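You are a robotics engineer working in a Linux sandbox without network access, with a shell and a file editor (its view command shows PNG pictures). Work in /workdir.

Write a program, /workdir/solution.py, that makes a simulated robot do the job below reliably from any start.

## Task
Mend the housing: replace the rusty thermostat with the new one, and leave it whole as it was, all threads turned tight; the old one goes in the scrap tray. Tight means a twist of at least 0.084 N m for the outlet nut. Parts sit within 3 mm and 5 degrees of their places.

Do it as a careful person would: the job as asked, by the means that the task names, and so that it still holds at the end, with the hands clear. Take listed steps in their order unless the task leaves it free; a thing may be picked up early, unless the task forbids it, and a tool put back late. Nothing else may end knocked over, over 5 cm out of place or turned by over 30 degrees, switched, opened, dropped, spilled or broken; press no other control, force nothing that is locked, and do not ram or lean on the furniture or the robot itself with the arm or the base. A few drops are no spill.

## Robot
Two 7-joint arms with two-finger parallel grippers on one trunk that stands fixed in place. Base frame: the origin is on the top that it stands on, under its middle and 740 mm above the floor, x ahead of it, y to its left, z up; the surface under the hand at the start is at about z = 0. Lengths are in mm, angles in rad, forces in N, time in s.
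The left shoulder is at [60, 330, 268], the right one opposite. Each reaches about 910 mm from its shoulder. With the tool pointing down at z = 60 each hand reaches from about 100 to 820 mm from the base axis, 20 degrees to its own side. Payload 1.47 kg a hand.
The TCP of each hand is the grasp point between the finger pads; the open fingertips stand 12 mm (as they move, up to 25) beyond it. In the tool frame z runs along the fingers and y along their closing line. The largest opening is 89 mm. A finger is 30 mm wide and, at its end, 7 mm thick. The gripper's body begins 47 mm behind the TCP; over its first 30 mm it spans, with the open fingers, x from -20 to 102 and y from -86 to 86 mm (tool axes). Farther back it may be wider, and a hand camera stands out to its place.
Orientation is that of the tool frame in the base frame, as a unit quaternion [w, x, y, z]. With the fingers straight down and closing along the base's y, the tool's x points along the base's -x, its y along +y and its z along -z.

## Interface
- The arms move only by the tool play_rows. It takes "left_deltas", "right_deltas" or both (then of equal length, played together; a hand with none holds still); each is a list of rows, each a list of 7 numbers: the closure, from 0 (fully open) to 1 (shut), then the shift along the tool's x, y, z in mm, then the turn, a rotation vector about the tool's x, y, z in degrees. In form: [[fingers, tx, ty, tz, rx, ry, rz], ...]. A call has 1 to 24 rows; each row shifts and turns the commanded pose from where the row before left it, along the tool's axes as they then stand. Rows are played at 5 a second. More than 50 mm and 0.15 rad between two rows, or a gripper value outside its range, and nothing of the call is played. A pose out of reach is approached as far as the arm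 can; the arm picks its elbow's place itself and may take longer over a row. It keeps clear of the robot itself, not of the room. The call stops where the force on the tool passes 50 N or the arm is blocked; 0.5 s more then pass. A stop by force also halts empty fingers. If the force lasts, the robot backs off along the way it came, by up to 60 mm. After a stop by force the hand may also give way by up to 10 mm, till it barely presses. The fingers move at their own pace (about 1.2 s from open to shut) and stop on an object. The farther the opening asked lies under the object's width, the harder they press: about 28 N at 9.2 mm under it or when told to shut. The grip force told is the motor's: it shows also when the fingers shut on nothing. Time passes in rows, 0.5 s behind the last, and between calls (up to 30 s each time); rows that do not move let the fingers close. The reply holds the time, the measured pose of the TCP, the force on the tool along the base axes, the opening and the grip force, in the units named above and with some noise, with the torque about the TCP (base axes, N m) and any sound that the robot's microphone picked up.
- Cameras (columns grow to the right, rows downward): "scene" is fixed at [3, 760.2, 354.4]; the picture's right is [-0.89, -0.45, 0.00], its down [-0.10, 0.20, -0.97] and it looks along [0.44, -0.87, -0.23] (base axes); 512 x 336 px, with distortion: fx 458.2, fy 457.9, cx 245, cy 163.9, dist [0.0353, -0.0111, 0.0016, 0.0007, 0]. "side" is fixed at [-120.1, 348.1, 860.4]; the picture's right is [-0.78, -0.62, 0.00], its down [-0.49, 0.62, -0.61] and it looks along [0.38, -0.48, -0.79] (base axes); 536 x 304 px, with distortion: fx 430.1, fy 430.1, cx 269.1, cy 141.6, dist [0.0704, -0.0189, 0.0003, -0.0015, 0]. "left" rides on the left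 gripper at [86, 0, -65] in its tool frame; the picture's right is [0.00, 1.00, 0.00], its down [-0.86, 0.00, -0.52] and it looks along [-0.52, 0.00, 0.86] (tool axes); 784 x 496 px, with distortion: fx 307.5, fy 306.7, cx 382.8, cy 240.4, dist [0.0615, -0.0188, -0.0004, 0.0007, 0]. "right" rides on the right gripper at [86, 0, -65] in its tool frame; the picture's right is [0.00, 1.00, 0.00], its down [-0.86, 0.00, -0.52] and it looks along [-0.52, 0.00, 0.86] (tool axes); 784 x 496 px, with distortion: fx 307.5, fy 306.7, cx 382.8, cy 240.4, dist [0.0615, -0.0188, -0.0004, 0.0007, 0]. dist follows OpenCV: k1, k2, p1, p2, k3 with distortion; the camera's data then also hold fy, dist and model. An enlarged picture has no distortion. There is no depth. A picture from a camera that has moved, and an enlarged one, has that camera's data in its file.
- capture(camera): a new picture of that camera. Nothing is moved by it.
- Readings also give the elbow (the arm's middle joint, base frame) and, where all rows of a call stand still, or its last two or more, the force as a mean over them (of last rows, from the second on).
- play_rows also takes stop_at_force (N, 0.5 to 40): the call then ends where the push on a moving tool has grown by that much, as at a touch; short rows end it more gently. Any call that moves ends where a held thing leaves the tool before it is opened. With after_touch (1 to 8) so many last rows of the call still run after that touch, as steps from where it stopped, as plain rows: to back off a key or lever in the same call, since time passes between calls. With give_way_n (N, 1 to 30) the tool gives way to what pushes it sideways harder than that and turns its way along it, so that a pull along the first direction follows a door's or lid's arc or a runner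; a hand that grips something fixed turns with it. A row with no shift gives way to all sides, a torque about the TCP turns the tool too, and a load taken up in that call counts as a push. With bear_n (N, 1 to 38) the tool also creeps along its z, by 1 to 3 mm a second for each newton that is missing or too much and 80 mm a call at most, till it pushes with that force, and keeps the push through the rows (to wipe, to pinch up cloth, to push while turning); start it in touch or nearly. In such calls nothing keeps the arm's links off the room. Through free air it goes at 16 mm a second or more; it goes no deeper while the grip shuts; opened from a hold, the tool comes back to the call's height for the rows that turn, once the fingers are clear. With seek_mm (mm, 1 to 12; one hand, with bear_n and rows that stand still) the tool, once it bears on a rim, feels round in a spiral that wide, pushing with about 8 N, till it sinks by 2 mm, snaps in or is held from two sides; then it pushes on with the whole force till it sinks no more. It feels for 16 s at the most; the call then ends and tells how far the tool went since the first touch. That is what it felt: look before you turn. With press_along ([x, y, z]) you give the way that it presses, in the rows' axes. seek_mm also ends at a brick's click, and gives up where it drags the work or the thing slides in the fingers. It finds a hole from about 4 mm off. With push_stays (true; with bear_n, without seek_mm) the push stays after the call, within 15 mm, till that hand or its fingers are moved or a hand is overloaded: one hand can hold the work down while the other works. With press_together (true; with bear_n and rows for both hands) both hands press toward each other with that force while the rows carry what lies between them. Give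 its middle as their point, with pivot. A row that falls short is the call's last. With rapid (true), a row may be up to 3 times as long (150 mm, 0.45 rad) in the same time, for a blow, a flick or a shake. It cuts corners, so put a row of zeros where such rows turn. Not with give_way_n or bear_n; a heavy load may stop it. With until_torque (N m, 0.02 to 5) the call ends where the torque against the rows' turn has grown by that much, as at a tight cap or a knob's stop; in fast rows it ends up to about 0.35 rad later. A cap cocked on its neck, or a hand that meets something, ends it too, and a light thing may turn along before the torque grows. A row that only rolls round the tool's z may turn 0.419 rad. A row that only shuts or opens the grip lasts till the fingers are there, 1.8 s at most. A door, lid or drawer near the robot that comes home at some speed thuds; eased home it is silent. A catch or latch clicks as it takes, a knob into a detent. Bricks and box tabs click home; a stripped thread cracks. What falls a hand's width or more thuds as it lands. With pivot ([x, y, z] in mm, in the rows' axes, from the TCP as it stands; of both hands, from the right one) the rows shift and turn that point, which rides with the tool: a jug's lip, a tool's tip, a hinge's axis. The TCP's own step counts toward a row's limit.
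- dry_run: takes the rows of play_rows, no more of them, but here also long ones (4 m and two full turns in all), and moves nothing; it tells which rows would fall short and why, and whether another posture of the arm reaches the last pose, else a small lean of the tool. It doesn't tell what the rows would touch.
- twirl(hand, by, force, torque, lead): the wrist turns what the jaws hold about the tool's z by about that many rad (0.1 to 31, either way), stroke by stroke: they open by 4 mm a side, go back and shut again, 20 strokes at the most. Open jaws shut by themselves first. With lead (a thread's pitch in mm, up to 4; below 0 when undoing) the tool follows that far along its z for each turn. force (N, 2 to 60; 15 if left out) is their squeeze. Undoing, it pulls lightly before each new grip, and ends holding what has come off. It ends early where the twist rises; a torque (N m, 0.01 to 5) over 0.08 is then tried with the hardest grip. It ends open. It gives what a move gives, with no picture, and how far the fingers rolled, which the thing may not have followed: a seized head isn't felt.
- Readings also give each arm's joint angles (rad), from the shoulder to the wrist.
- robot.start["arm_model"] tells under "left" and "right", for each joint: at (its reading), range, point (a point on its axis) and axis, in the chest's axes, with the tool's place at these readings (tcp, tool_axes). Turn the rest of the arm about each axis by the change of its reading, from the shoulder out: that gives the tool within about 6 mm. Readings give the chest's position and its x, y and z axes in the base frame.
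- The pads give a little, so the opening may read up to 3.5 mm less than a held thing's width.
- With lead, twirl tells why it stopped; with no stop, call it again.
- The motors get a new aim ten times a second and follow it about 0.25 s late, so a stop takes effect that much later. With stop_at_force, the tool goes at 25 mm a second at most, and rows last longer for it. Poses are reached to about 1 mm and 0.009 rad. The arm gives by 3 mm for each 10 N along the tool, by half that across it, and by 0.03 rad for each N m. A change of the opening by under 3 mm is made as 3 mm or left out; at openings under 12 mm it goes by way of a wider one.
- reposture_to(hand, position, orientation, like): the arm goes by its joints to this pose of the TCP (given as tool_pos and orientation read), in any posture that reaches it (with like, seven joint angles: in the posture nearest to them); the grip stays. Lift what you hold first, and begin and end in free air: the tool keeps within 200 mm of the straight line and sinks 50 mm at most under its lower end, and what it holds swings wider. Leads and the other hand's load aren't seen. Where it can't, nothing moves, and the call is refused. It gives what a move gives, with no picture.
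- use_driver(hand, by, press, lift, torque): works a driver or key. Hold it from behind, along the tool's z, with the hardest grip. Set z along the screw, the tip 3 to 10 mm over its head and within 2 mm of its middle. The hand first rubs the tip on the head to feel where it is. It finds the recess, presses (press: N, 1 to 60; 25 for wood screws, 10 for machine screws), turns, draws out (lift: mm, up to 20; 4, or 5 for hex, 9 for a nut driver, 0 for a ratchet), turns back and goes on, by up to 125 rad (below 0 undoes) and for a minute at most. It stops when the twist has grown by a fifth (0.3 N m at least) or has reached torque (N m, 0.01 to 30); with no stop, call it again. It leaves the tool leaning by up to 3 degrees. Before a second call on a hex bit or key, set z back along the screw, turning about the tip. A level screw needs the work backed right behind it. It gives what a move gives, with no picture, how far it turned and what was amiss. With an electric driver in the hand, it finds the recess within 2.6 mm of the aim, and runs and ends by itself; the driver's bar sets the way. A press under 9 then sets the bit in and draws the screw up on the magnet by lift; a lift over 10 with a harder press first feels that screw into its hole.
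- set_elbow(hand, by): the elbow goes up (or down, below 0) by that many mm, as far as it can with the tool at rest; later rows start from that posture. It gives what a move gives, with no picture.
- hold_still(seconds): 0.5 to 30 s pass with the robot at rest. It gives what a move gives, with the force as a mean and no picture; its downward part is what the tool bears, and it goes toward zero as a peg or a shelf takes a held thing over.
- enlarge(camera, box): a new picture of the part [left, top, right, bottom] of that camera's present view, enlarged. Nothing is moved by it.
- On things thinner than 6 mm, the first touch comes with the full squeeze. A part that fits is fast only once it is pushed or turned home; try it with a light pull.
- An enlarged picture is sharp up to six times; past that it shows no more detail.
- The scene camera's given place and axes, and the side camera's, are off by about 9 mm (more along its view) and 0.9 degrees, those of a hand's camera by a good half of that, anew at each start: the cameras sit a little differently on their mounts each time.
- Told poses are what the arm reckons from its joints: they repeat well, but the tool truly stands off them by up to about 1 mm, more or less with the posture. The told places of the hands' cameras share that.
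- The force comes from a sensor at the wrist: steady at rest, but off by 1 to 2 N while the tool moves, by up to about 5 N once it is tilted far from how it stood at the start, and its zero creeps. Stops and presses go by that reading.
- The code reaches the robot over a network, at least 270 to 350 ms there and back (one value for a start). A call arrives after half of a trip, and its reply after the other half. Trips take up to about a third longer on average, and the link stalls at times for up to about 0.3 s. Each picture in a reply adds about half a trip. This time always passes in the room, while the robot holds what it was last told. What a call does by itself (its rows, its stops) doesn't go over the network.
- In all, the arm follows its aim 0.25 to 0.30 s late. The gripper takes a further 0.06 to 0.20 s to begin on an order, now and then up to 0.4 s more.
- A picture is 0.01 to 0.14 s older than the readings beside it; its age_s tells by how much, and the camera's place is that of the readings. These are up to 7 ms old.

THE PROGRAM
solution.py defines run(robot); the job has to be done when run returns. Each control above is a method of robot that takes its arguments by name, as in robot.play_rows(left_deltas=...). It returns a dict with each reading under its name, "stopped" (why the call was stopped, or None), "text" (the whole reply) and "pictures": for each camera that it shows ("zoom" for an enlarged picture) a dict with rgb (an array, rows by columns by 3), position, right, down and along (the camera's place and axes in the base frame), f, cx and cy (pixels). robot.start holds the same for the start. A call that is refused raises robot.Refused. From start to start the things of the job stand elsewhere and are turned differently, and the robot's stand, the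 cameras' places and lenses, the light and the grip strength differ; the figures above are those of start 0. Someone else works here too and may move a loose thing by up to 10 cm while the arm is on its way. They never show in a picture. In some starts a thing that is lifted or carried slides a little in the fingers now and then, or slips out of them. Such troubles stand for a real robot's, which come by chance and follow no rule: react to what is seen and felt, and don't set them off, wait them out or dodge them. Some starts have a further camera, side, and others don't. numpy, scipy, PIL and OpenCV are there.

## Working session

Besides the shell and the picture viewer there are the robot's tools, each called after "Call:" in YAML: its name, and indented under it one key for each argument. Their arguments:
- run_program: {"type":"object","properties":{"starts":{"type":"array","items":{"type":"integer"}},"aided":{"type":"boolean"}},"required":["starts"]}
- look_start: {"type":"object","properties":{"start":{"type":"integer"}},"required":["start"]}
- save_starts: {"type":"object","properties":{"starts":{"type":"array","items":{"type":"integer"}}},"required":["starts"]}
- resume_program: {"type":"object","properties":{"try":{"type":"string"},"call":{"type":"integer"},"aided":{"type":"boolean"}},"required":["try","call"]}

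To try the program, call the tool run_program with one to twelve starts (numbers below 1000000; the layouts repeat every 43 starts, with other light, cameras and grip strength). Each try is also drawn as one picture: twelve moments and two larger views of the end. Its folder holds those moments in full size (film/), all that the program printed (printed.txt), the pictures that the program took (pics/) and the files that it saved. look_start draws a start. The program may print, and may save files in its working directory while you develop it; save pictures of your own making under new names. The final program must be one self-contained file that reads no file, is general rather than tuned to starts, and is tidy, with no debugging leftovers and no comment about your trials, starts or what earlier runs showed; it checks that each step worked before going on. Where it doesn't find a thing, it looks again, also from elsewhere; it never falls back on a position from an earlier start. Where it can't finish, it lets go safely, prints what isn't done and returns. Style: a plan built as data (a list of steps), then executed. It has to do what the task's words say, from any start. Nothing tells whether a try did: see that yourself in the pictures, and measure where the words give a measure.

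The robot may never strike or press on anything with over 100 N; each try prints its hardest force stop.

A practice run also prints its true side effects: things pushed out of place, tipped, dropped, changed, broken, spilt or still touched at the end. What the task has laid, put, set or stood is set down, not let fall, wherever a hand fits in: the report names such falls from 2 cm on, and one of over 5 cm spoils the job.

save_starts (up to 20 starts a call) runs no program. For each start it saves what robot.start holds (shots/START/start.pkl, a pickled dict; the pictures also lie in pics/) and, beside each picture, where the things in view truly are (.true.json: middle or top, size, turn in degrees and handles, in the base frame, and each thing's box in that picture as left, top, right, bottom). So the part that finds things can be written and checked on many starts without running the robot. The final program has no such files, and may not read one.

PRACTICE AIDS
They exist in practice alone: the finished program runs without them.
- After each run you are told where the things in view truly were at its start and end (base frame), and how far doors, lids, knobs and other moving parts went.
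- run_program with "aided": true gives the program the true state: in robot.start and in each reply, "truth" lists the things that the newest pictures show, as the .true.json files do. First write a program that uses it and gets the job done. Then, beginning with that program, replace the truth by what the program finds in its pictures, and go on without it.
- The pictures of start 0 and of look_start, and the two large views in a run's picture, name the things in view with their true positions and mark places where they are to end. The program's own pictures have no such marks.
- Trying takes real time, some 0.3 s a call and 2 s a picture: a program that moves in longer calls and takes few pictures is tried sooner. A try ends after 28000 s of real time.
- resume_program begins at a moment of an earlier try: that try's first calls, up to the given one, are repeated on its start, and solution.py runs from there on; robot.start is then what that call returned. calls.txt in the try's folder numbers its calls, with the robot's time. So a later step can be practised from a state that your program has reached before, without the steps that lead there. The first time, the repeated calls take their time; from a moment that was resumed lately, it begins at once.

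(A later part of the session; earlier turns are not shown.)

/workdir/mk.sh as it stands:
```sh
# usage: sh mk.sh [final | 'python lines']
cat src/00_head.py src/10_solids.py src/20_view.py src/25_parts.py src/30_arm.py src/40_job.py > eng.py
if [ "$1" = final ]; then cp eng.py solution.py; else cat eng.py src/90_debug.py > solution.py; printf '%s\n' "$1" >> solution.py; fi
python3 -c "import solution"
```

```bash
cd /workdir && sed -n 1,340p src/40_job.py
```

```text
# ---------------------------------------------------------------- the job

SEEN = 0.55             # the least share of its edges that a part must show when it is looked for
CONFIRMED = 0.45        # and where it is expected
PITCH = 1.25            # of the studs' thread
STROKE = 240.0
TIGHT = 0.084
ON_TABLE = (2, 2, 0.5, 0.2, 0.2, 2)
IN_HAND = (0.6, 0.6, 4, 2, 2, 2)
ASIDES = ((0, 0), (0, 0), (0.8, 0), (-0.8, 0), (0, 0.8), (0, -0.8))


def levelled(pose, z=0.0):
    return upright(*pose[:2, 3], z, yaw_of(pose))


def alike(pose, other, period):
    """The pose turned by whole periods until it stands most nearly like the other."""
    turned = yaw_of(other) - yaw_of(pose)
    return pose @ upright(0, 0, 0, turned - wrap(turned, period))


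def equivalents(part, pose, hold):
    """The tool poses that have a held part at a pose, or at one that looks the same."""
    return [pose @ upright(0, 0, 0, turn) @ inverse(hold) for turn in np.arange(0, 360, part.period)]


def mismatch(part, pose, other):
    """How far a part's holes, or else its middle, lie apart at two poses, along each axis."""
    marks = [(-STUD, 0, 0), (STUD, 0, 0)] if part.period == 360 else [(0, 0, 0)]
    return np.abs(apply(pose, marks) - apply(other, marks)).max(axis=0)


class Job:
    """What is known of the work, and the steps that change it."""

    def __init__(self, robot):
        self.arms = [Arm(robot, side) for side in ("left", "right")]
        self.arm = None
        self.table = TableMap()
        self.poses = {}                 # where each thing was last seen
        self.scores = {}                # how well it showed while the table was surveyed
        self.seated = {RUSTY, GASKET, OUTLET, *NUTS}
        self.held, self.hold = None, None       # the part in the hand and its pose in tool axes

    # ---- seeing

    def pose(self, part):
        if part is self.held:
            return self.arm.pose @ self.hold
        return self.poses[HOUSING] @ part.seat if part in self.seated else self.poses[part]

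    def loose(self):
        """The parts that are known to stand on the table."""
        return [part for part in self.poses if part not in (HOUSING, TRAY, self.held, *self.seated)]

    def assembly(self):
        """The housing with all that sits on it."""
        return HOUSING.model + total(part.model.at(part.seat) for part in self.seated)

    def screen(self, view, *parts):
        """Whatever may stand in front of these parts."""
        models = [p.model.blind().at(self.pose(p)) for p in (HOUSING, *self.seated) if p not in parts]
        if self.held not in (None, *parts):
            models.append(self.held.model.blind().at(view.tool @ self.hold))
        return total(models)

    def follow(self, part, view, guess=None, spread=ON_TABLE):
        """Measure a part that is about where it is expected. Returns its pose, or None."""
        guess = levelled(self.poses[part]) if guess is None else guess
        leads = [OUTLET] if part is HOUSING and OUTLET in self.seated else []
        model = part.model + total(lead.model.at(lead.seat) for lead in leads)
        pose, support = fit(model, guess, [view], spread, self.screen(view, part, *leads), (10, 5, 3, 2, 2))
        if leads:
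            pose, _ = fit(part.model, pose, [view], np.divide(spread, 4), self.screen(view, part), (2, 2))
        return pose if support >= CONFIRMED else None

    def follow_housing(self, view):
        pose = self.follow(HOUSING, view)
        if pose is None:
            raise Setback("the housing is not where it was")
        self.poses[HOUSING] = pose

    def sighting(self, part, view, around, radius, slack=1.0):
        """Where a picture shows a loose thing best, how well, and whether upright or fallen."""
        taken = [(self.poses[nut], 10) for nut in self.loose() if nut in NUTS and nut is not part]
        if part is not TRAY and TRAY in self.poses:
            taken.append((self.poses[TRAY], 90))
        screen = self.screen(view, part) if HOUSING in self.poses else Model()
        found = [(*recognise(view, form, form.model + form.alone, around, radius, screen, slack, taken), form)
                 for form in (part, part.fallen) if form]
        return max(found, key=lambda entry: entry[1] - 0.1 * (entry[2] is not part))

    def spot(self, part, view, around, radius, slack=1.0, least=SEEN):
        """Look for a thing on the table. Returns how well it showed, or 0."""
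        form = part
        if part is HOUSING:
            pose, score = recognise(view, part, self.assembly(), around, radius, slack=slack)
            if score >= least and not self.seated & {OUTLET, GASKET}:
                pose = alike(pose, self.poses[HOUSING], 180)
        else:
            pose, score, form = self.sighting(part, view, around, radius, slack)
        if score < least:
            return 0
        self.poses.pop(part.fallen, None)
        self.poses[part] = self.poses[form] = levelled(pose)
        return score

    def lookouts(self, part):
        """Tool poses to look for a thing from, with the middle and radius of the search."""
        arm, housing = self.arm, self.poses[HOUSING][:3, 3]
        if part in self.poses:
            place = self.poses[part][:3, 3]
            yield self.above(place, TRAVEL_HEIGHT), place, 130
            yield self.above(place, 300, arm.easy_yaw(place)), place, 220
        middle = (housing + arm.shoulder) / 2
        for place in (housing, middle + 0.3 * (housing - middle)):
            for roll in (-110, 0, 110):
                yield self.above(place, 340, arm.easy_yaw(place) + roll), place, 450

    def locate(self, part):
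        """Go over a thing and find it, from elsewhere if need be."""
        for lookout, around, radius in self.lookouts(part):
            self.go(lookout)
            view = self.arm.look()
            if part is not HOUSING and self.spot(part, view, around, radius):
                return view
            pose = self.follow(part, view) if part in self.poses and radius < 300 else None
            if pose is not None:
                self.poses[part] = pose
                return view
            if part is HOUSING and self.spot(part, view, around, radius):
                return view
        raise Setback(f"the {part.name} is nowhere to be seen")

    def follow_hold(self, view):
        """Measure how the held part sits in the hand."""
        self.check_hold()
        pose = self.follow(self.held, view, view.tool @ self.hold, IN_HAND)
        if pose is None:
            pose = self.follow(self.held, view, shifted(view.tool @ self.hold, dz=-6), IN_HAND)
        if pose is not None and mismatch(self.held, pose, view.tool @ self.hold).max() > 0.5:
            self.hold = inverse(view.tool) @ pose

    def check_hold(self):
        if self.held and self.arm.width < self.held.width - 5:
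            part, self.poses[self.held] = self.held, levelled(self.pose(self.held))
            self.held = None
            raise Setback(f"the {part.name} has slipped out of the fingers")

    # ---- moving about

    def above(self, place, height, yaw=None):
        """A tool pose over a place, or as near it as the arm reaches."""
        arm = self.arm
        if yaw is None:
            roll = wrap(yaw_of(arm.pose) - arm.easy_yaw(place))
            yaw = arm.easy_yaw(place) + np.clip(roll, -130, 130)
        way = np.subtract(place[:2], arm.shoulder[:2])
        limit = math.sqrt(680 ** 2 - (height + 225 - arm.shoulder[2]) ** 2)
        return pointing_down((*arm.shoulder[:2] + unit(way) * np.clip(length(way), 170, limit), height), yaw)

    def off_robot(self):
        """The cells of the table that are clear of the robot's own feet."""
        feet = [arm.shoulder for arm in self.arms] + [np.array([20.0, 0.0])]
        return np.min([self.table.distance(foot) for foot in feet], axis=0) > 100

    def head_room(self):
        """For each cell of the table, how far it is from anything that may be tall."""
        table = self.table
        free = table.bare | table.low | (table.distance(self.poses[HOUSING][:3, 3]) < 100)
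        return table.room(free & self.off_robot())

    def obstacles(self):
        """For each kind of thing in the hand's way, how far each cell is from it, and its height."""
        table, outlet_on = self.table, OUTLET in self.seated
        found = [(self.head_room(), 300), (table.room(table.bare), 32), (np.zeros(table.SHAPE), 0),
                 (table.distance(self.poses[HOUSING][:3, 3]) - 60, 138 if outlet_on else STUD_TOP)]
        if OUTLET in self.loose():
            found.append((table.distance(self.poses[OUTLET][:3, 3]) - 60, 75))
        return [(np.maximum(distance, 0), height) for distance, height in found]

    def go(self, goal):
        """Travel to a pose, and high up if something tall may stand on the way."""
        way = np.linspace(self.arm.pose[:2, 3], goal[:2, 3], 20)
        height = TRAVEL_HEIGHT
        if length(way[-1] - way[0]) > 60 and self.table.at(self.head_room(), way).min() < 25:
            far = np.linalg.norm(way - self.arm.shoulder[:2], axis=1).max()
            height = np.clip(math.sqrt(max(695 ** 2 - far ** 2, 0)) + self.arm.shoulder[2] - 225, height, 345)
        try:
            self.arm.travel(goal, height)
        finally:
            self.check_hold()

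    def ease(self, tool, obstacles):
        """How comfortable a tool pose is for the arm, and how clear the hand keeps of things."""
        balls, roll = apply(tool, HAND[:, :3]), abs(self.arm.roll(tool))
        gaps = np.min([np.hypot(self.table.at(distance, balls[:, :2]), np.maximum(balls[:, 2] - height, 0))
                       for distance, height in obstacles], axis=0) - HAND[:, 3]
        return (np.minimum(gaps, 30).sum() + 3 * np.minimum(gaps, 0).sum() - 0.1 * roll
                - 5 * max(0, roll - EASY_ROLL) - 500 * (not self.arm.reaches(shifted(tool, dz=45))))

    def easiest(self, part, pose, hold):
        """Of the equivalent tool poses, the easiest."""
        obstacles = self.obstacles()
        return max(equivalents(part, pose, hold), key=lambda tool: self.ease(tool, obstacles))

    def nearest(self, part, pose, hold):
        """Of the same poses, the one that needs the least turn of the hand."""
        return alike(pose, self.arm.pose @ hold, part.period) @ inverse(hold)

    def clear_view(self, part, pose, hold):
        """Of the same poses, the one whose camera stands farthest from the outlet's pipe."""
        pipe = self.poses[HOUSING] @ upright(0, 90, 0)
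        tools = [tool for tool in equivalents(part, pose, hold) if abs(self.arm.roll(tool)) < EASY_ROLL]
        return max(tools, key=lambda tool: apart(tool @ CAMERA, pipe))

    def free_spot(self, part):
        """A place on the bare table where a part can be set down and fetched again; big parts choose first."""
        table = self.table
        away, reach = table.distance(self.poses[HOUSING][:3, 3]), table.distance(self.arm.shoulder)
        room = np.min([distance for distance, height in self.obstacles() if height > 50], axis=0)
        free = table.bare & self.off_robot() & (away > 88)
        for other in self.loose():
            free &= table.distance(self.poses[other][:3, 3]) > other.radius
        for claimant in [big for big in (OUTLET, GASKET) if big in self.seated or big is part] + [part]:
            spare = table.room(free) - claimant.radius
            score = (2 * np.minimum(spare, 25) + 4 * np.minimum(spare, 0) + np.minimum(room, 90) - 0.15 * away
                     - 500 * ((reach < 220) | (reach > 620)))
            spot = table.cells[np.unravel_index(np.argmax(score), score.shape)]
            free &= table.distance(spot) > claimant.radius
            if claimant is part:
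                return spot

    def best_turn(self, spot, hold, obstacles):
        """The easiest pose to set a held thing down in at a spot, and how easy it is."""
        now = yaw_of(self.arm.pose @ hold)
        places = [upright(*spot, 0, now + turn) for turn in range(-180, 180, 15)]
        rated = [(self.ease(place @ inverse(hold), obstacles) - 0.1 * abs(wrap(yaw_of(place) - now)), place)
                 for place in places]
        return max(rated, key=lambda entry: entry[0])

    def put_away(self):
        """Set the held part down on the bare table."""
        _, place = self.best_turn(self.free_spot(self.held), self.hold, self.obstacles())
        self.set_down(place)

    # ---- handling

    def grasp(self, part, grasp=None, choose=None):
        """Find a part and shut the fingers on it."""
        arm, seated = self.arm, part in self.seated
        hold = inverse(part.grasp if grasp is None else grasp)
        arm.opening = part.opening
        view = self.locate(HOUSING if seated else part)
        if part.fallen in self.poses:
            raise Setback(f"the {part.name} lies on its side")
        pose = self.measure(part, view) if seated else self.poses[part]
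        self.go(shifted((choose or self.easiest)(part, pose, hold), dz=part.hover))
        view = arm.look()
        if seated:
            self.follow_housing(view)
        pose = self.measure(part, view, pose)
        tool = self.nearest(part, pose, hold)
        arm.move(shifted(tool, dz=part.hover - 8))
        if arm.feel(tool, 5) and arm.pose[2, 3] > max(tool[2, 3], FINGERTIP) + 2.5:
            raise Setback(f"the fingers met something on the way to the {part.name}")
        self.hold = inverse(arm.pose) @ tool @ hold
        if tool[2, 3] < FINGERTIP:
            arm.move(shifted(arm.pose, dz=-1))
        arm.grip(0)
        if abs(arm.width - part.width) > 3:
            raise Setback(f"the fingers have not got the {part.name}")

    def measure(self, part, view, guess=None):
        """The pose of a part that stands on the table or sits on the housing; a nut may be anywhere on its stud."""
        place, on_stud = self.pose(part), part in NUTS and part in self.seated
        if part not in self.seated:
            place = levelled(place, self.poses[HOUSING][2, 3])
        start = upright(*place[:3, 3], yaw_of(place if guess is None else guess))
        guesses = [start @ upright(0, 0, z, turn) for z in ((0, 4, 8) if on_stud else [0])
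                   for turn in ((0, 20, 40) if part in NUTS else [0])]
        spread = (2, 2, 0.5, 0.2, 0.2, 5)
        if part in self.seated:
            spread = (0.3, 0.3, 2, 0.2, 0.2, 8) if on_stud else (1, 1, 1, 0.2, 0.2, 5)
        screen = self.screen(view, part)
        pose, support = max((fit(part.model, guess, [view], spread, screen, (8, 5, 3, 2, 2)) for guess in guesses),
                            key=lambda result: result[1])
        if support < CONFIRMED:
            raise Setback(f"the {part.name} is not where it was")
        if on_stud:
            return upright(*place[:2, 3], max(place[2, 3], pose[2, 3]), yaw_of(pose))
        return levelled(pose, place[2, 3])

    def lift(self, part, height):
        """Draw the gripped part straight up, gently."""
        self.held = part
        self.seated.discard(part)
        stuck = self.arm.feel(shifted(self.arm.pose, dz=height), 12)
        self.check_hold()
        if stuck:
            raise Setback(f"the {part.name} sticks")

    def set_down(self, place):
        """Lower the held part to a pose until it touches, and let go."""
        arm, part = self.arm, self.held
        self.go(shifted(place, dz=45) @ inverse(self.hold))
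        self.follow_hold(arm.look())
        tool = place @ inverse(self.hold)
        arm.move(shifted(tool, dz=42))
        touched = arm.feel(shifted(tool, dz=14), 4) or arm.feel(shifted(tool, dz=-4), 3.5, step=2)
        self.check_hold()
        if touched and arm.pose[2, 3] > max(tool[2, 3], FINGERTIP) + 5:
            self.table.bare &= self.table.distance(place[:3, 3]) > 50
            raise Setback(f"something is in the way of the {part.name}")
        self.let_go(place)

    def let_go(self, place):
        part, self.held = self.held, None
        self.poses[part] = place
        self.back_off(part)

    def back_off(self, part):
        self.arm.grip(part.opening)
        self.arm.move(shifted(self.arm.pose, dz=part.hover), step=20)

    def line_up(self, height, aside):
        """Bring the held part exactly over its seat by sight. Returns the tool's pose at the seat."""
        arm, part = self.arm, self.held
        for count in range(4):
            seat = levelled(self.poses[HOUSING], self.poses[HOUSING][2, 3]) @ part.seat
            tool = shifted(self.nearest(part, seat, self.hold), *aside)
            goal = shifted(tool, dz=height)
            if count == 3 or (mismatch(part, goal @ self.hold, self.pose(part)) < (0.35, 0.35, 1)).all():
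                break
            arm.move(goal, step=15)
            view = arm.look()
            self.follow_hold(view)
            self.follow_housing(view)
        return tool
```

```bash
cd /workdir && sed -n 341,670p src/40_job.py; cat src/90_debug.py; cat x1.py
```

```text
    def insert(self, depth, choose=None):
        """Lower the held part onto the housing until it is at most that far over its seat."""
        arm, part = self.arm, self.held
        tool = (choose or self.easiest)(part, self.poses[HOUSING] @ part.seat, self.hold)
        self.go(shifted(tool, dz=(148 if OUTLET in self.seated else 116) - part.seat[2, 3]))
        view = arm.look()
        self.follow_hold(view)
        self.follow_housing(view)
        for aside in ASIDES:
            tool = self.line_up(part.entry + 4, aside)
            arm.feel(shifted(tool, dz=depth - 4), 4, step=2)
            if part in NUTS and arm.pose[2, 3] - tool[2, 3] >= depth:
                arm.seek()
            self.check_hold()
            if arm.pose[2, 3] - tool[2, 3] < depth:
                return
            arm.move(shifted(arm.pose, dz=tool[2, 3] + part.entry + 7 - arm.pose[2, 3]), step=4)
        raise Setback(f"the {part.name} does not go onto its seat")

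    def regrip(self, sweep):
        """Rows that let go of a nut, turn the hand by a sweep and take the nut again."""
        arm, count = self.arm, math.ceil(abs(sweep) / 24)
        arm.opening = 21
        rows = [arm.row()] + [arm.row(turn=(0, 0, -sweep / count))] * count
        arm.opening = 0
        return rows + [arm.row()]

    def stroke(self, sweep, step=24.0, pitch=PITCH):
        """Rows that turn the held nut along its thread; below 0 is clockwise from above."""
        count = round(abs(sweep) / step)
        rises = np.diff(np.round(np.linspace(0, pitch * sweep / 360, count + 1), 1))
        return [self.arm.row((0, 0, -rise), (0, 0, -sweep / count)) for rise in rises]

    def start_of_stroke(self, sweep):
        """A chooser of the grasp on a nut that leaves the wrist room for a stroke."""
        return lambda *grasp: min(equivalents(*grasp), key=lambda tool: abs(self.arm.roll(tool) + sweep / 2))

    # ---- the steps

    def find_housing(self):
        for x, pitch in ((370, 20), (460, 0), (400, 40)):
            for arm in self.arms:
                arm.travel(pointing_down((x, arm.sign * 150, 380), arm.sign * 15, pitch), 340)
                self.survey(arm.look())
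            if HOUSING in self.poses:
                return
        raise Setback("the housing is nowhere to be seen")

    def survey(self, view):
        """Note the bare table in a picture, and the things that it shows better than any before."""
        self.table.add(view)
        for part in (TRAY, NEW) if self.arm else (HOUSING, TRAY, NEW):
            best = self.scores.get(part, SEEN)
            score = self.spot(part, view, (450, 0), 480, slack=3, least=best)
            if score:
                self.scores[part] = score
        if NEW in self.poses and TRAY in self.poses and apart(self.poses[NEW], self.poses[TRAY]) < 90:
            del self.poses[NEW], self.scores[NEW]
            self.poses.pop(NEW.fallen, None)

    def choose_arm(self):
        """The nearer arm on the side of the gasket's tab works; the other waits out of the way."""
        def cost(arm):
            x, y, _ = apply(inverse(self.poses[HOUSING]), arm.shoulder)
            return y > 0, math.hypot(x, y)
        self.arm, idle = sorted(self.arms, key=cost)
        position = idle.shoulder + (430, -20 * idle.sign, 230)
        idle.move(pointing_down(position, idle.easy_yaw(position) - idle.sign * 135))

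    def calibrate(self):
        """Find how the camera truly sits on the hand, from views of the housing all round."""
        arm, model, told, seen = self.arm, self.assembly(), [], []
        arm.mount = np.eye(4)
        for roll in (-120, 0, 120):
            place = self.poses[HOUSING][:3, 3]
            arm.travel(pointing_down((*place[:2], 215), arm.easy_yaw(place) + arm.sign * roll), 340)
            view = arm.look()
            pose, score = recognise(view, HOUSING, model, place, 130, slack=3)
            if score < SEEN:
                self.locate(HOUSING)
                raise Setback("the housing is not where it was")
            pose, _ = fit(model, pose, [view], (2, 2, 3, 0.7, 0.7, 1), reaches=(6, 3, 2, 2, 2))
            self.poses[HOUSING] = levelled(pose)
            told.append(view.pose)
            seen.append(inverse(view.pose) @ pose)
            self.survey(view)

        def misfit(x):
            marks, twist = oblong(70, -100, 100, -100, 100), CAMERA[2, :3] @ x[6:]
            return np.append([apply(camera @ pose_of(x[3:6], x[6:]) @ housing, marks)
                              - apply(upright(x[0], x[1], 0, x[2]), marks) for camera, housing in zip(told, seen)], twist)

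        housing = self.poses[HOUSING]
        result = least_squares(misfit, [*housing[:2, 3], yaw_of(housing)] + [0] * 6)
        if np.abs(result.fun).max() > 1.2:
            raise Setback("the views of the housing disagree")
        arm.mount = pose_of(result.x[3:6], result.x[6:])
        self.poses[HOUSING] = upright(*result.x[:2], 0, result.x[2])

    def stand_up(self, part):
        """Find a thermostat; if it lies on its side, pinch its rim and swing it onto its foot."""
        self.locate(part)
        fallen = part.fallen
        if fallen not in self.poses:
            return
        obstacles, spot = self.obstacles(), self.free_spot(fallen)

        def merit(grasp):
            hold = inverse(grasp) @ FALLEN
            strain = 0.01 * ((180 - tilt_of(grasp)) ** 2 + (180 - tilt_of(hold)) ** 2)
            return self.ease(self.poses[fallen] @ grasp, obstacles) + self.best_turn(spot, hold, obstacles)[0] - strain

        grasps = [pointing_down(FALLEN_RIM, yaw, pitch) @ pose_of((0, 0, -13))
                  for yaw, pitches in ((180, (-5, -15, -25)), (0, (40, 50, 60))) for pitch in pitches]
        self.grasp(fallen, max(grasps, key=merit))
        self.lift(fallen, 25)
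        _, place = self.best_turn(spot, self.hold @ FALLEN, obstacles)
        self.set_down(place @ inverse(FALLEN))
        del self.poses[fallen]
        self.poses[part] = place
        self.locate(part)
        if fallen in self.poses:
            raise Setback(f"the {part.name} has fallen over again")

    def unscrew(self, part):
        arm = self.arm
        if part in self.seated:
            self.grasp(part, choose=self.start_of_stroke(STROKE))
            for count in range(16):
                arm.play((self.regrip(-STROKE) if count else []) + self.stroke(STROKE))
                if count >= 9:
                    before = arm.pose
                    if not arm.feel(shifted(before, dz=7), 3.5, step=1.5):
                        break
                    arm.move(before)
            else:
                raise Setback(f"the {part.name} does not come off")
            self.lift(part, 10)
        self.lay_aside(part)

    def lay_aside(self, part):
        if part in self.seated:
            self.grasp(part)
            self.lift(part, part.entry + 6)
        if part is self.held:
            self.put_away()
        self.locate(part)

    def take_off_outlet(self):
        """The gasket tends to cling to the outlet: it is given time to peel off while the studs still guide it."""
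        if OUTLET in self.seated:
            self.grasp(OUTLET)
            for rise, looks in ((12, 8), (14, 20)):
                self.lift(OUTLET, rise)
                for _ in range(looks):
                    self.arm.wait(8)
                    if self.gasket_lies(self.arm.look(False)):
                        break
            self.lift(OUTLET, 14)
        self.lay_aside(OUTLET)

    def gasket_lies(self, view):
        self.follow_housing(view)
        seat = self.pose(GASKET)
        _, support = fit(GASKET.model, seat, [view], (1, 1, 0.3, 0.3, 0.3, 1), self.screen(view, GASKET), (5, 3, 2, 2))
        return support > 0.73

    def tray_place(self, grasp):
        """Where in the tray the old thermostat can be set with this grasp, or None."""
        arm, tray = self.arm, levelled(self.poses[TRAY])
        towards = apply(inverse(tray), arm.shoulder)[:2]
        for limit in (15, 25, 34):
            x, y, _ = apply(tray, (*np.clip(towards, -limit, limit), 0))
            place = upright(x, y, 4, arm.easy_yaw((x, y)) - yaw_of(grasp))
            if all(arm.reaches(shifted(place, dz=dz) @ grasp) for dz in (0, 45)):
                return place
        return None

    def scrapped(self, view):
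        """Whether a picture shows a thermostat's worth of rust within the tray."""
        grid = [(x, y, 24) for x in range(-60, 61, 4) for y in range(-60, 61, 4)]
        return RUSTY not in self.seated and view.has("rust", apply(self.poses[TRAY], grid)).mean() > 0.1

    def scrap(self):
        if self.scrapped(self.locate(TRAY)):
            return
        grasps = [leaning_grasp(pitch) for pitch in (0, 15, 25, 35, 42, 48)]
        self.grasp(RUSTY, next((g for g in grasps if self.tray_place(g) is not None), grasps[-1]))
        self.lift(RUSTY, 42)
        place = self.tray_place(inverse(self.hold))
        if place is None:
            raise Setback("the scrap tray is out of reach")
        self.go(shifted(place, dz=45) @ inverse(self.hold))
        if self.follow(TRAY, self.arm.look()) is None:
            raise Setback("the scrap tray is not where it was")
        self.set_down(place)
        if not self.scrapped(self.arm.look()):
            raise Setback("the rusty thermostat is not in the scrap tray")

    def put_on(self, part, depth=1.5):
        """Fetch a part and set it on the housing, at most depth over its seat."""
        self.grasp(part)
        view = self.arm.look(free=False)
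        self.poses[part] = view.tool @ self.hold
        self.hold = inverse(view.tool) @ alike(self.measure(part, view), self.poses[part], part.period)
        self.lift(part, 15)
        self.insert(depth, self.clear_view if part in NUTS else None)
        self.let_go(self.poses[HOUSING] @ part.seat)
        self.seated.add(part)
        view = self.arm.look()
        self.follow_housing(view)
        self.measure(part, view)

    def screw_on(self, part):
        arm = self.arm
        if part not in self.seated:
            self.put_on(part, 10.5)
        self.grasp(part, choose=self.start_of_stroke(-STROKE))
        home, lowest = yaw_of(arm.pose), (self.pose(part) @ part.grasp)[2, 3] + 1
        for _ in range(16):
            back = 60 * round(((home - yaw_of(arm.pose) + 30) % 360 - 30) / 60)
            if back:
                arm.play(self.regrip(back))
            height = arm.pose[2, 3] - lowest
            rows = self.stroke(-STROKE, 24 if height > 2.5 else 10, PITCH if height > 0 else 0)
            if arm.play(rows, until_torque=0.1) and self.tighten() > 1.25 * TIGHT:
                break
        else:
            raise Setback(f"the {part.name} does not get tight")
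        self.back_off(part)
        view = arm.look()
        self.follow_housing(view)
        if self.measure(part, view)[2, 3] > self.pose(part)[2, 3] + 3:
            self.unscrew(part)
            raise Setback(f"the {part.name} has jammed above its seat")

    def tighten(self):
        """Turn the held nut on by small steps until it is well tight, or its corners spread the jaws.

        A light push keeps the housing from turning along. Returns the twist that the nut has taken."""
        arm, twists, twist = self.arm, [], 0.0
        arm.play([arm.row((0, 0, 1.5))])
        while len(twists) < 3 or (len(twists) < 16 and twist < 2 * TIGHT and arm.width < 14.1):
            arm.play(self.stroke(-3, 3))
            twists.append(arm.reading("wrist_torque")[2])
            twist = max(twist, sum(twists[-3:]) / 3)
        arm.play([arm.row((0, 0, -1.5))])
        print("twists", np.round(twists, 3))
        return twist

    def free_hand(self):
        """Get the hand clear of the work, and set down whatever it holds."""
        arm = self.arm
        if self.held is None:
            arm.grip(max(arm.opening, min(arm.width + 12, FULL_OPENING)))
        if arm.pose[2, 3] < 170:
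            arm.feel(arm.raised(arm.pose, min(arm.pose[2, 3] + 60, 180)), 12)
        self.check_hold()
        if self.held:
            self.put_away()

    def withdraw(self):
        if self.arm:
            self.free_hand()
            self.arm.move(self.arm.raised(self.arm.pose, 260))

    def recover(self):
        """After a setback: empty the hand, see where the housing is, and right a fallen thermostat."""
        if self.arm:
            self.free_hand()
            self.locate(HOUSING)
            for part in (NEW, RUSTY):
                if part.fallen in self.poses:
                    self.stand_up(part)


def leaning_grasp(pitch):
    """A grasp on a thermostat's bridge with the fingers leaning, their lower corner just clear of it."""
    slope = max(math.tan(math.radians(pitch)), 1e-6)
    middle = (min(30 * math.cos(math.radians(pitch)), 10 / slope) - 10 * slope) / 2
    return pointing_down((middle, 0, 31.3), 0, pitch) @ pose_of((15, 0, -25))


PLAN = [
    ("find the housing", Job.find_housing),
    ("choose the arm", Job.choose_arm),
    ("calibrate the hand camera", Job.calibrate),
    ("find the new thermostat and stand it up", Job.stand_up, NEW),
    ("take off the first nut", Job.unscrew, NUTS[0]),
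    ("take off the second nut", Job.unscrew, NUTS[1]),
    ("take off the outlet", Job.take_off_outlet),
    ("take off the gasket", Job.lay_aside, GASKET),
    ("put the rusty thermostat in the scrap tray", Job.scrap),
    ("seat the new thermostat", Job.put_on, NEW),
    ("put the gasket back", Job.put_on, GASKET),
    ("put the outlet back", Job.put_on, OUTLET),
    ("screw on the first nut", Job.screw_on, NUTS[0]),
    ("screw on the second nut", Job.screw_on, NUTS[1]),
    ("check that the first nut is still tight", Job.screw_on, NUTS[0]),
    ("take the hand away", Job.withdraw),
]


def attempt(job, title, action, *parts):
    for count in range(8):
        try:
            if count:
                job.recover()
            action(job, *parts)
            print("done:", title)
            return True
        except Setback as setback:
            print(f"setback ({title}): {setback}")
    return False


def run(robot):
    job = Job(robot)
    for index, step in enumerate(PLAN):
        if not attempt(job, *step):
            attempt(job, *PLAN[-1])
            print("NOT DONE:", "; ".join(title for title, *_ in PLAN[index:-1] or PLAN[-1:]))
            return


# ================================================================ development harness
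import pickle, os, sys, time, traceback, inspect
np.set_printoptions(suppress=True, precision=2, linewidth=200)
_ALL = {p.name: p for p in (HOUSING, TRAY, *NUTS, OUTLET, GASKET, RUSTY, NEW, NEW.fallen, RUSTY.fallen)}
_S = dict(calls=0, t=0.0, pics=0, truth=[])
def _f(p): return f"[{p[0,3]:.1f} {p[1,3]:.1f} {p[2,3]:.1f} y{yaw_of(p):.1f} t{min(tilt_of(p),180-tilt_of(p)) if tilt_of(p)>150 else tilt_of(p):.1f}]"
class _Rob:
    def __init__(s, r): s._r = r; s.start = r.start; s.Refused = r.Refused
    def __getattr__(s, n):
        f = getattr(s._r, n)
        def g(**k):
            _S['calls'] += 1
            rep = f(**k)
            if n not in ('play_rows', 'capture', 'hold_still'): print(f"{rep.get('time', 0):6.1f} #{_S['calls']} {n} {k} ->", {q: rep.get(f"{k.get('hand')}_{q}") for q in ('tool_pos', 'elbow', 'wrist_torque', 'gripper_width')}, *[l[:300] for l in rep['text'].split('\n') if not l.startswith(('left_', 'right_', 'chest', 'time'))])
            _S['t'] = rep.get('time', _S['t']); _S['truth'] = rep.get('truth', _S['truth']); _S['last'] = rep
            return rep
        return g
def _who(n=2):
    return '<'.join(fr.function for fr in inspect.stack(0)[1:8] if not fr.function.startswith('_') and fr.function not in ('attempt','run','<genexpr>','<listcomp>'))[:40]
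_play = Arm.play
def _dplay(self, rows, **o):
    r = _play(self, rows, **o)
    ex = [l[:130] for l in _S['last']['text'].split('\n') if not l.startswith(('left_', 'right_', 'chest', 'time', 'hardest')) and 'joints allow' not in l]
    print(f"{_S['t']:6.1f} #{_S['calls']} {self.side[0]} {_who():28s} {_f(self.pose)} told-cmd {self.told()[:3,3]-self.command[:3,3]} F {self.reading('wrist_force')} Tz {self.reading('wrist_torque')[2]} w {self.width} q3,7 {math.degrees(self.reading('joint angles')[2]):.0f} {math.degrees(self.reading('joint angles')[6]):.0f}", *ex)
    return r
Arm.play = _dplay
_look = Arm.look
def _dlook(self, free=True):
    v = _look(self, free); _S['pics'] += 1; v.n = _S['calls']
    pic = dict(_S['last']['pictures'][self.side]); pic['rgb'] = cv2.imencode('.png', np.asarray(pic['rgb']))[1]
    pickle.dump(dict(pic=pic, pose=v.pose, tool=v.tool, w=self.width, truth=_S['truth']), open(f"v{v.n}.pkl", 'wb'))
    print(f"       #{v.n} look err {self.error}", ' '.join(f"<{t['name']} {t['centre']} {t['yaw']} {t['tilt']}>" for t in _S['truth'] if 'centre' in t and not any(k in t['name'] for k in ('leaflet', 'board', 'tray'))))
    return v
Arm.look = _dlook
_fit = fit; _FITS = []
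def fit(model, pose, views, spread, screen=Model(), reaches=(14, 6, 3, 2, 2)):
    p, s = _fit(model, pose, views, spread, screen, reaches)
    if len(reaches) > 3:
        name = next((k for k, q in _ALL.items() if q.model is model), 'model')
        print(f"           fit {name} {_f(p)} sup {s:.2f} moved {p[:3,3]-pose[:3,3]}")
        _FITS.append((views[0].n, name, p, s, pose))
    return p, s
def _state(job):
    enc = lambda d: {k.name: v for k, v in d.items()}
    st = {k: v for k, v in job.__dict__.items() if k not in ('arms', 'arm', 'table', 'poses', 'scores', 'seated', 'held')}
    return dict(rest=st, arms=[{k: v for k, v in a.__dict__.items() if k != 'robot'} for a in job.arms], arm=job.arm and job.arm.side,
                table=job.table.__dict__, poses=enc(job.poses), scores=enc(job.scores), seated=[p.name for p in job.seated], held=job.held and job.held.name, calls=_S['calls'])
def _restore(robot, path):
    st = pickle.load(open(path, 'rb')); job = Job.__new__(Job); job.__dict__.update(st['rest'])
    job.arms = []
    for d in st['arms']:
        a = Arm.__new__(Arm); a.__dict__.update(d); a.robot = robot; job.arms.append(a)
    job.arm = next((a for a in job.arms if a.side == st['arm']), None)
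    job.table = TableMap(); job.table.__dict__.update(st['table'])
    job.poses = {_ALL[k]: v for k, v in st['poses'].items()}; job.scores = {_ALL[k]: v for k, v in st['scores'].items()}
    job.seated = {_ALL[k] for k in st['seated']}; job.held = _ALL.get(st['held']); _S['calls'] = st['calls']
    return job
_fh = Job.follow_hold
def _dfh(self, view):
    h = self.hold; _fh(self, view); d = inverse(h) @ self.hold
    if length(d[:3, 3]) > 2 or length(turn_of(d)) > 3: print('SLIDE', self.held.name, d[:3, 3], turn_of(d))
Job.follow_hold = _dfh
_attempt = attempt
def attempt(job, *step):
    i = [s[0] for s in PLAN].index(step[0])
    pickle.dump(_state(job), open(f'state{i}.pkl', 'wb'))
    print(f"=== STEP {i} {step[0]} after call {_S['calls']} t {_S['t']} cpu {time.process_time():.0f}")
    if i >= _STOP:
        if _EXPERIMENT: _EXPERIMENT(job)
        raise KeyboardInterrupt
    r = _attempt(job, *step)
    if i == 2: print('MOUNT', job.arm.mount[:3, 3], turn_of(job.arm.mount), _f(job.poses[HOUSING]), {k.name: (_f(job.poses[k]), round(v, 2)) for k, v in job.scores.items()})
    return r
_run = run
def run(robot):
    global Job
    robot = _Rob(robot); out = sys.stdout; sys.stdout = open('log.txt', 'w', buffering=1)
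    try:
        if _RESUME:
            job = _restore(robot, _RESUME[0]); _S['job'] = job
            if _EXPERIMENT: _EXPERIMENT(job)
            else:
                for step in PLAN[_RESUME[1]:]:
                    if not attempt(job, *step): print('NOT DONE'); break
        else: _run(robot)
    except KeyboardInterrupt: print('STOPPED HERE', _S['calls'])
    except Exception: traceback.print_exc(file=sys.stdout)
    pickle.dump(_FITS, open('fits.pkl', 'wb')); print('END', _S['t'], _S['calls'], 'pics', _S['pics'], 'cpu', time.process_time())
    sys.stdout = out; L = open('log.txt').read().split('\n')
    print('\n'.join([l[:120] for l in L if l.startswith(('setback', 'NOT DONE', 'END', 'STOPPED', 'SLIDE')) or 'Error' in l][-5:]))
def _drop(job, speed=(0, 0, 0)):
    """Let the held thing fall while the hand moves at that speed (mm a row, base axes)."""
    arm = job.arm; local = np.array(speed, float) @ arm.command[:3, :3]; rows = [arm.row(local)] * 2
    arm.opening = min(job.held.width + 14, FULL_OPENING); rows += [arm.row(local)] * 3 + [arm.row()] * 2
    arm.play(rows); arm.grip(0)
def _tr(job, key):
    v = job.arm.look(); return v, [(t['centre'], t['yaw'], t['tilt'], t['size']) for t in _S['truth'] if key in t['name'] and 'centre' in t]
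_STOP = 99; _RESUME = None; _EXPERIMENT = None
def _EXPERIMENT(job):
    rnd = np.random.default_rng(3); out = sys.__stdout__; part = OUTLET
    job.put_on(NEW) if 0 else None
    for h, sp in ((100, 0), (205, 0), (205, 0), (205, 10), (205, 20), (205, 30), (205, 40)):
        for k in range(3):
            try: job.grasp(part); break
            except Setback as e: print('setback', e, file=out); job.free_hand()
        else: return
        job.lift(part, 15)
        job.go(job.above((330, -150), 205)); job.arm.move(shifted(job.arm.pose, dz=h - 205)); p0 = job.pose(part)[:3, 3]
        _drop(job, unit(np.array([1., 0.1, 0])) * sp * 0.5); job.poses[part] = levelled(job.pose(part)); job.held = None
        job.arm.move(job.arm.raised(job.arm.pose, 260)); v, t = _tr(job, 'water'); print(h, sp, p0, v.n, t, file=out)
        if t and t[0][2] > 10: break
```

```bash
cd /workdir && sh mk.sh '' && tail -3 solution.py
```

```text
    v = job.arm.look(); return v, [(t['centre'], t['yaw'], t['tilt'], t['size']) for t in _S['truth'] if key in t['name'] and 'centre' in t]
_STOP = 99; _RESUME = None; _EXPERIMENT = None
```

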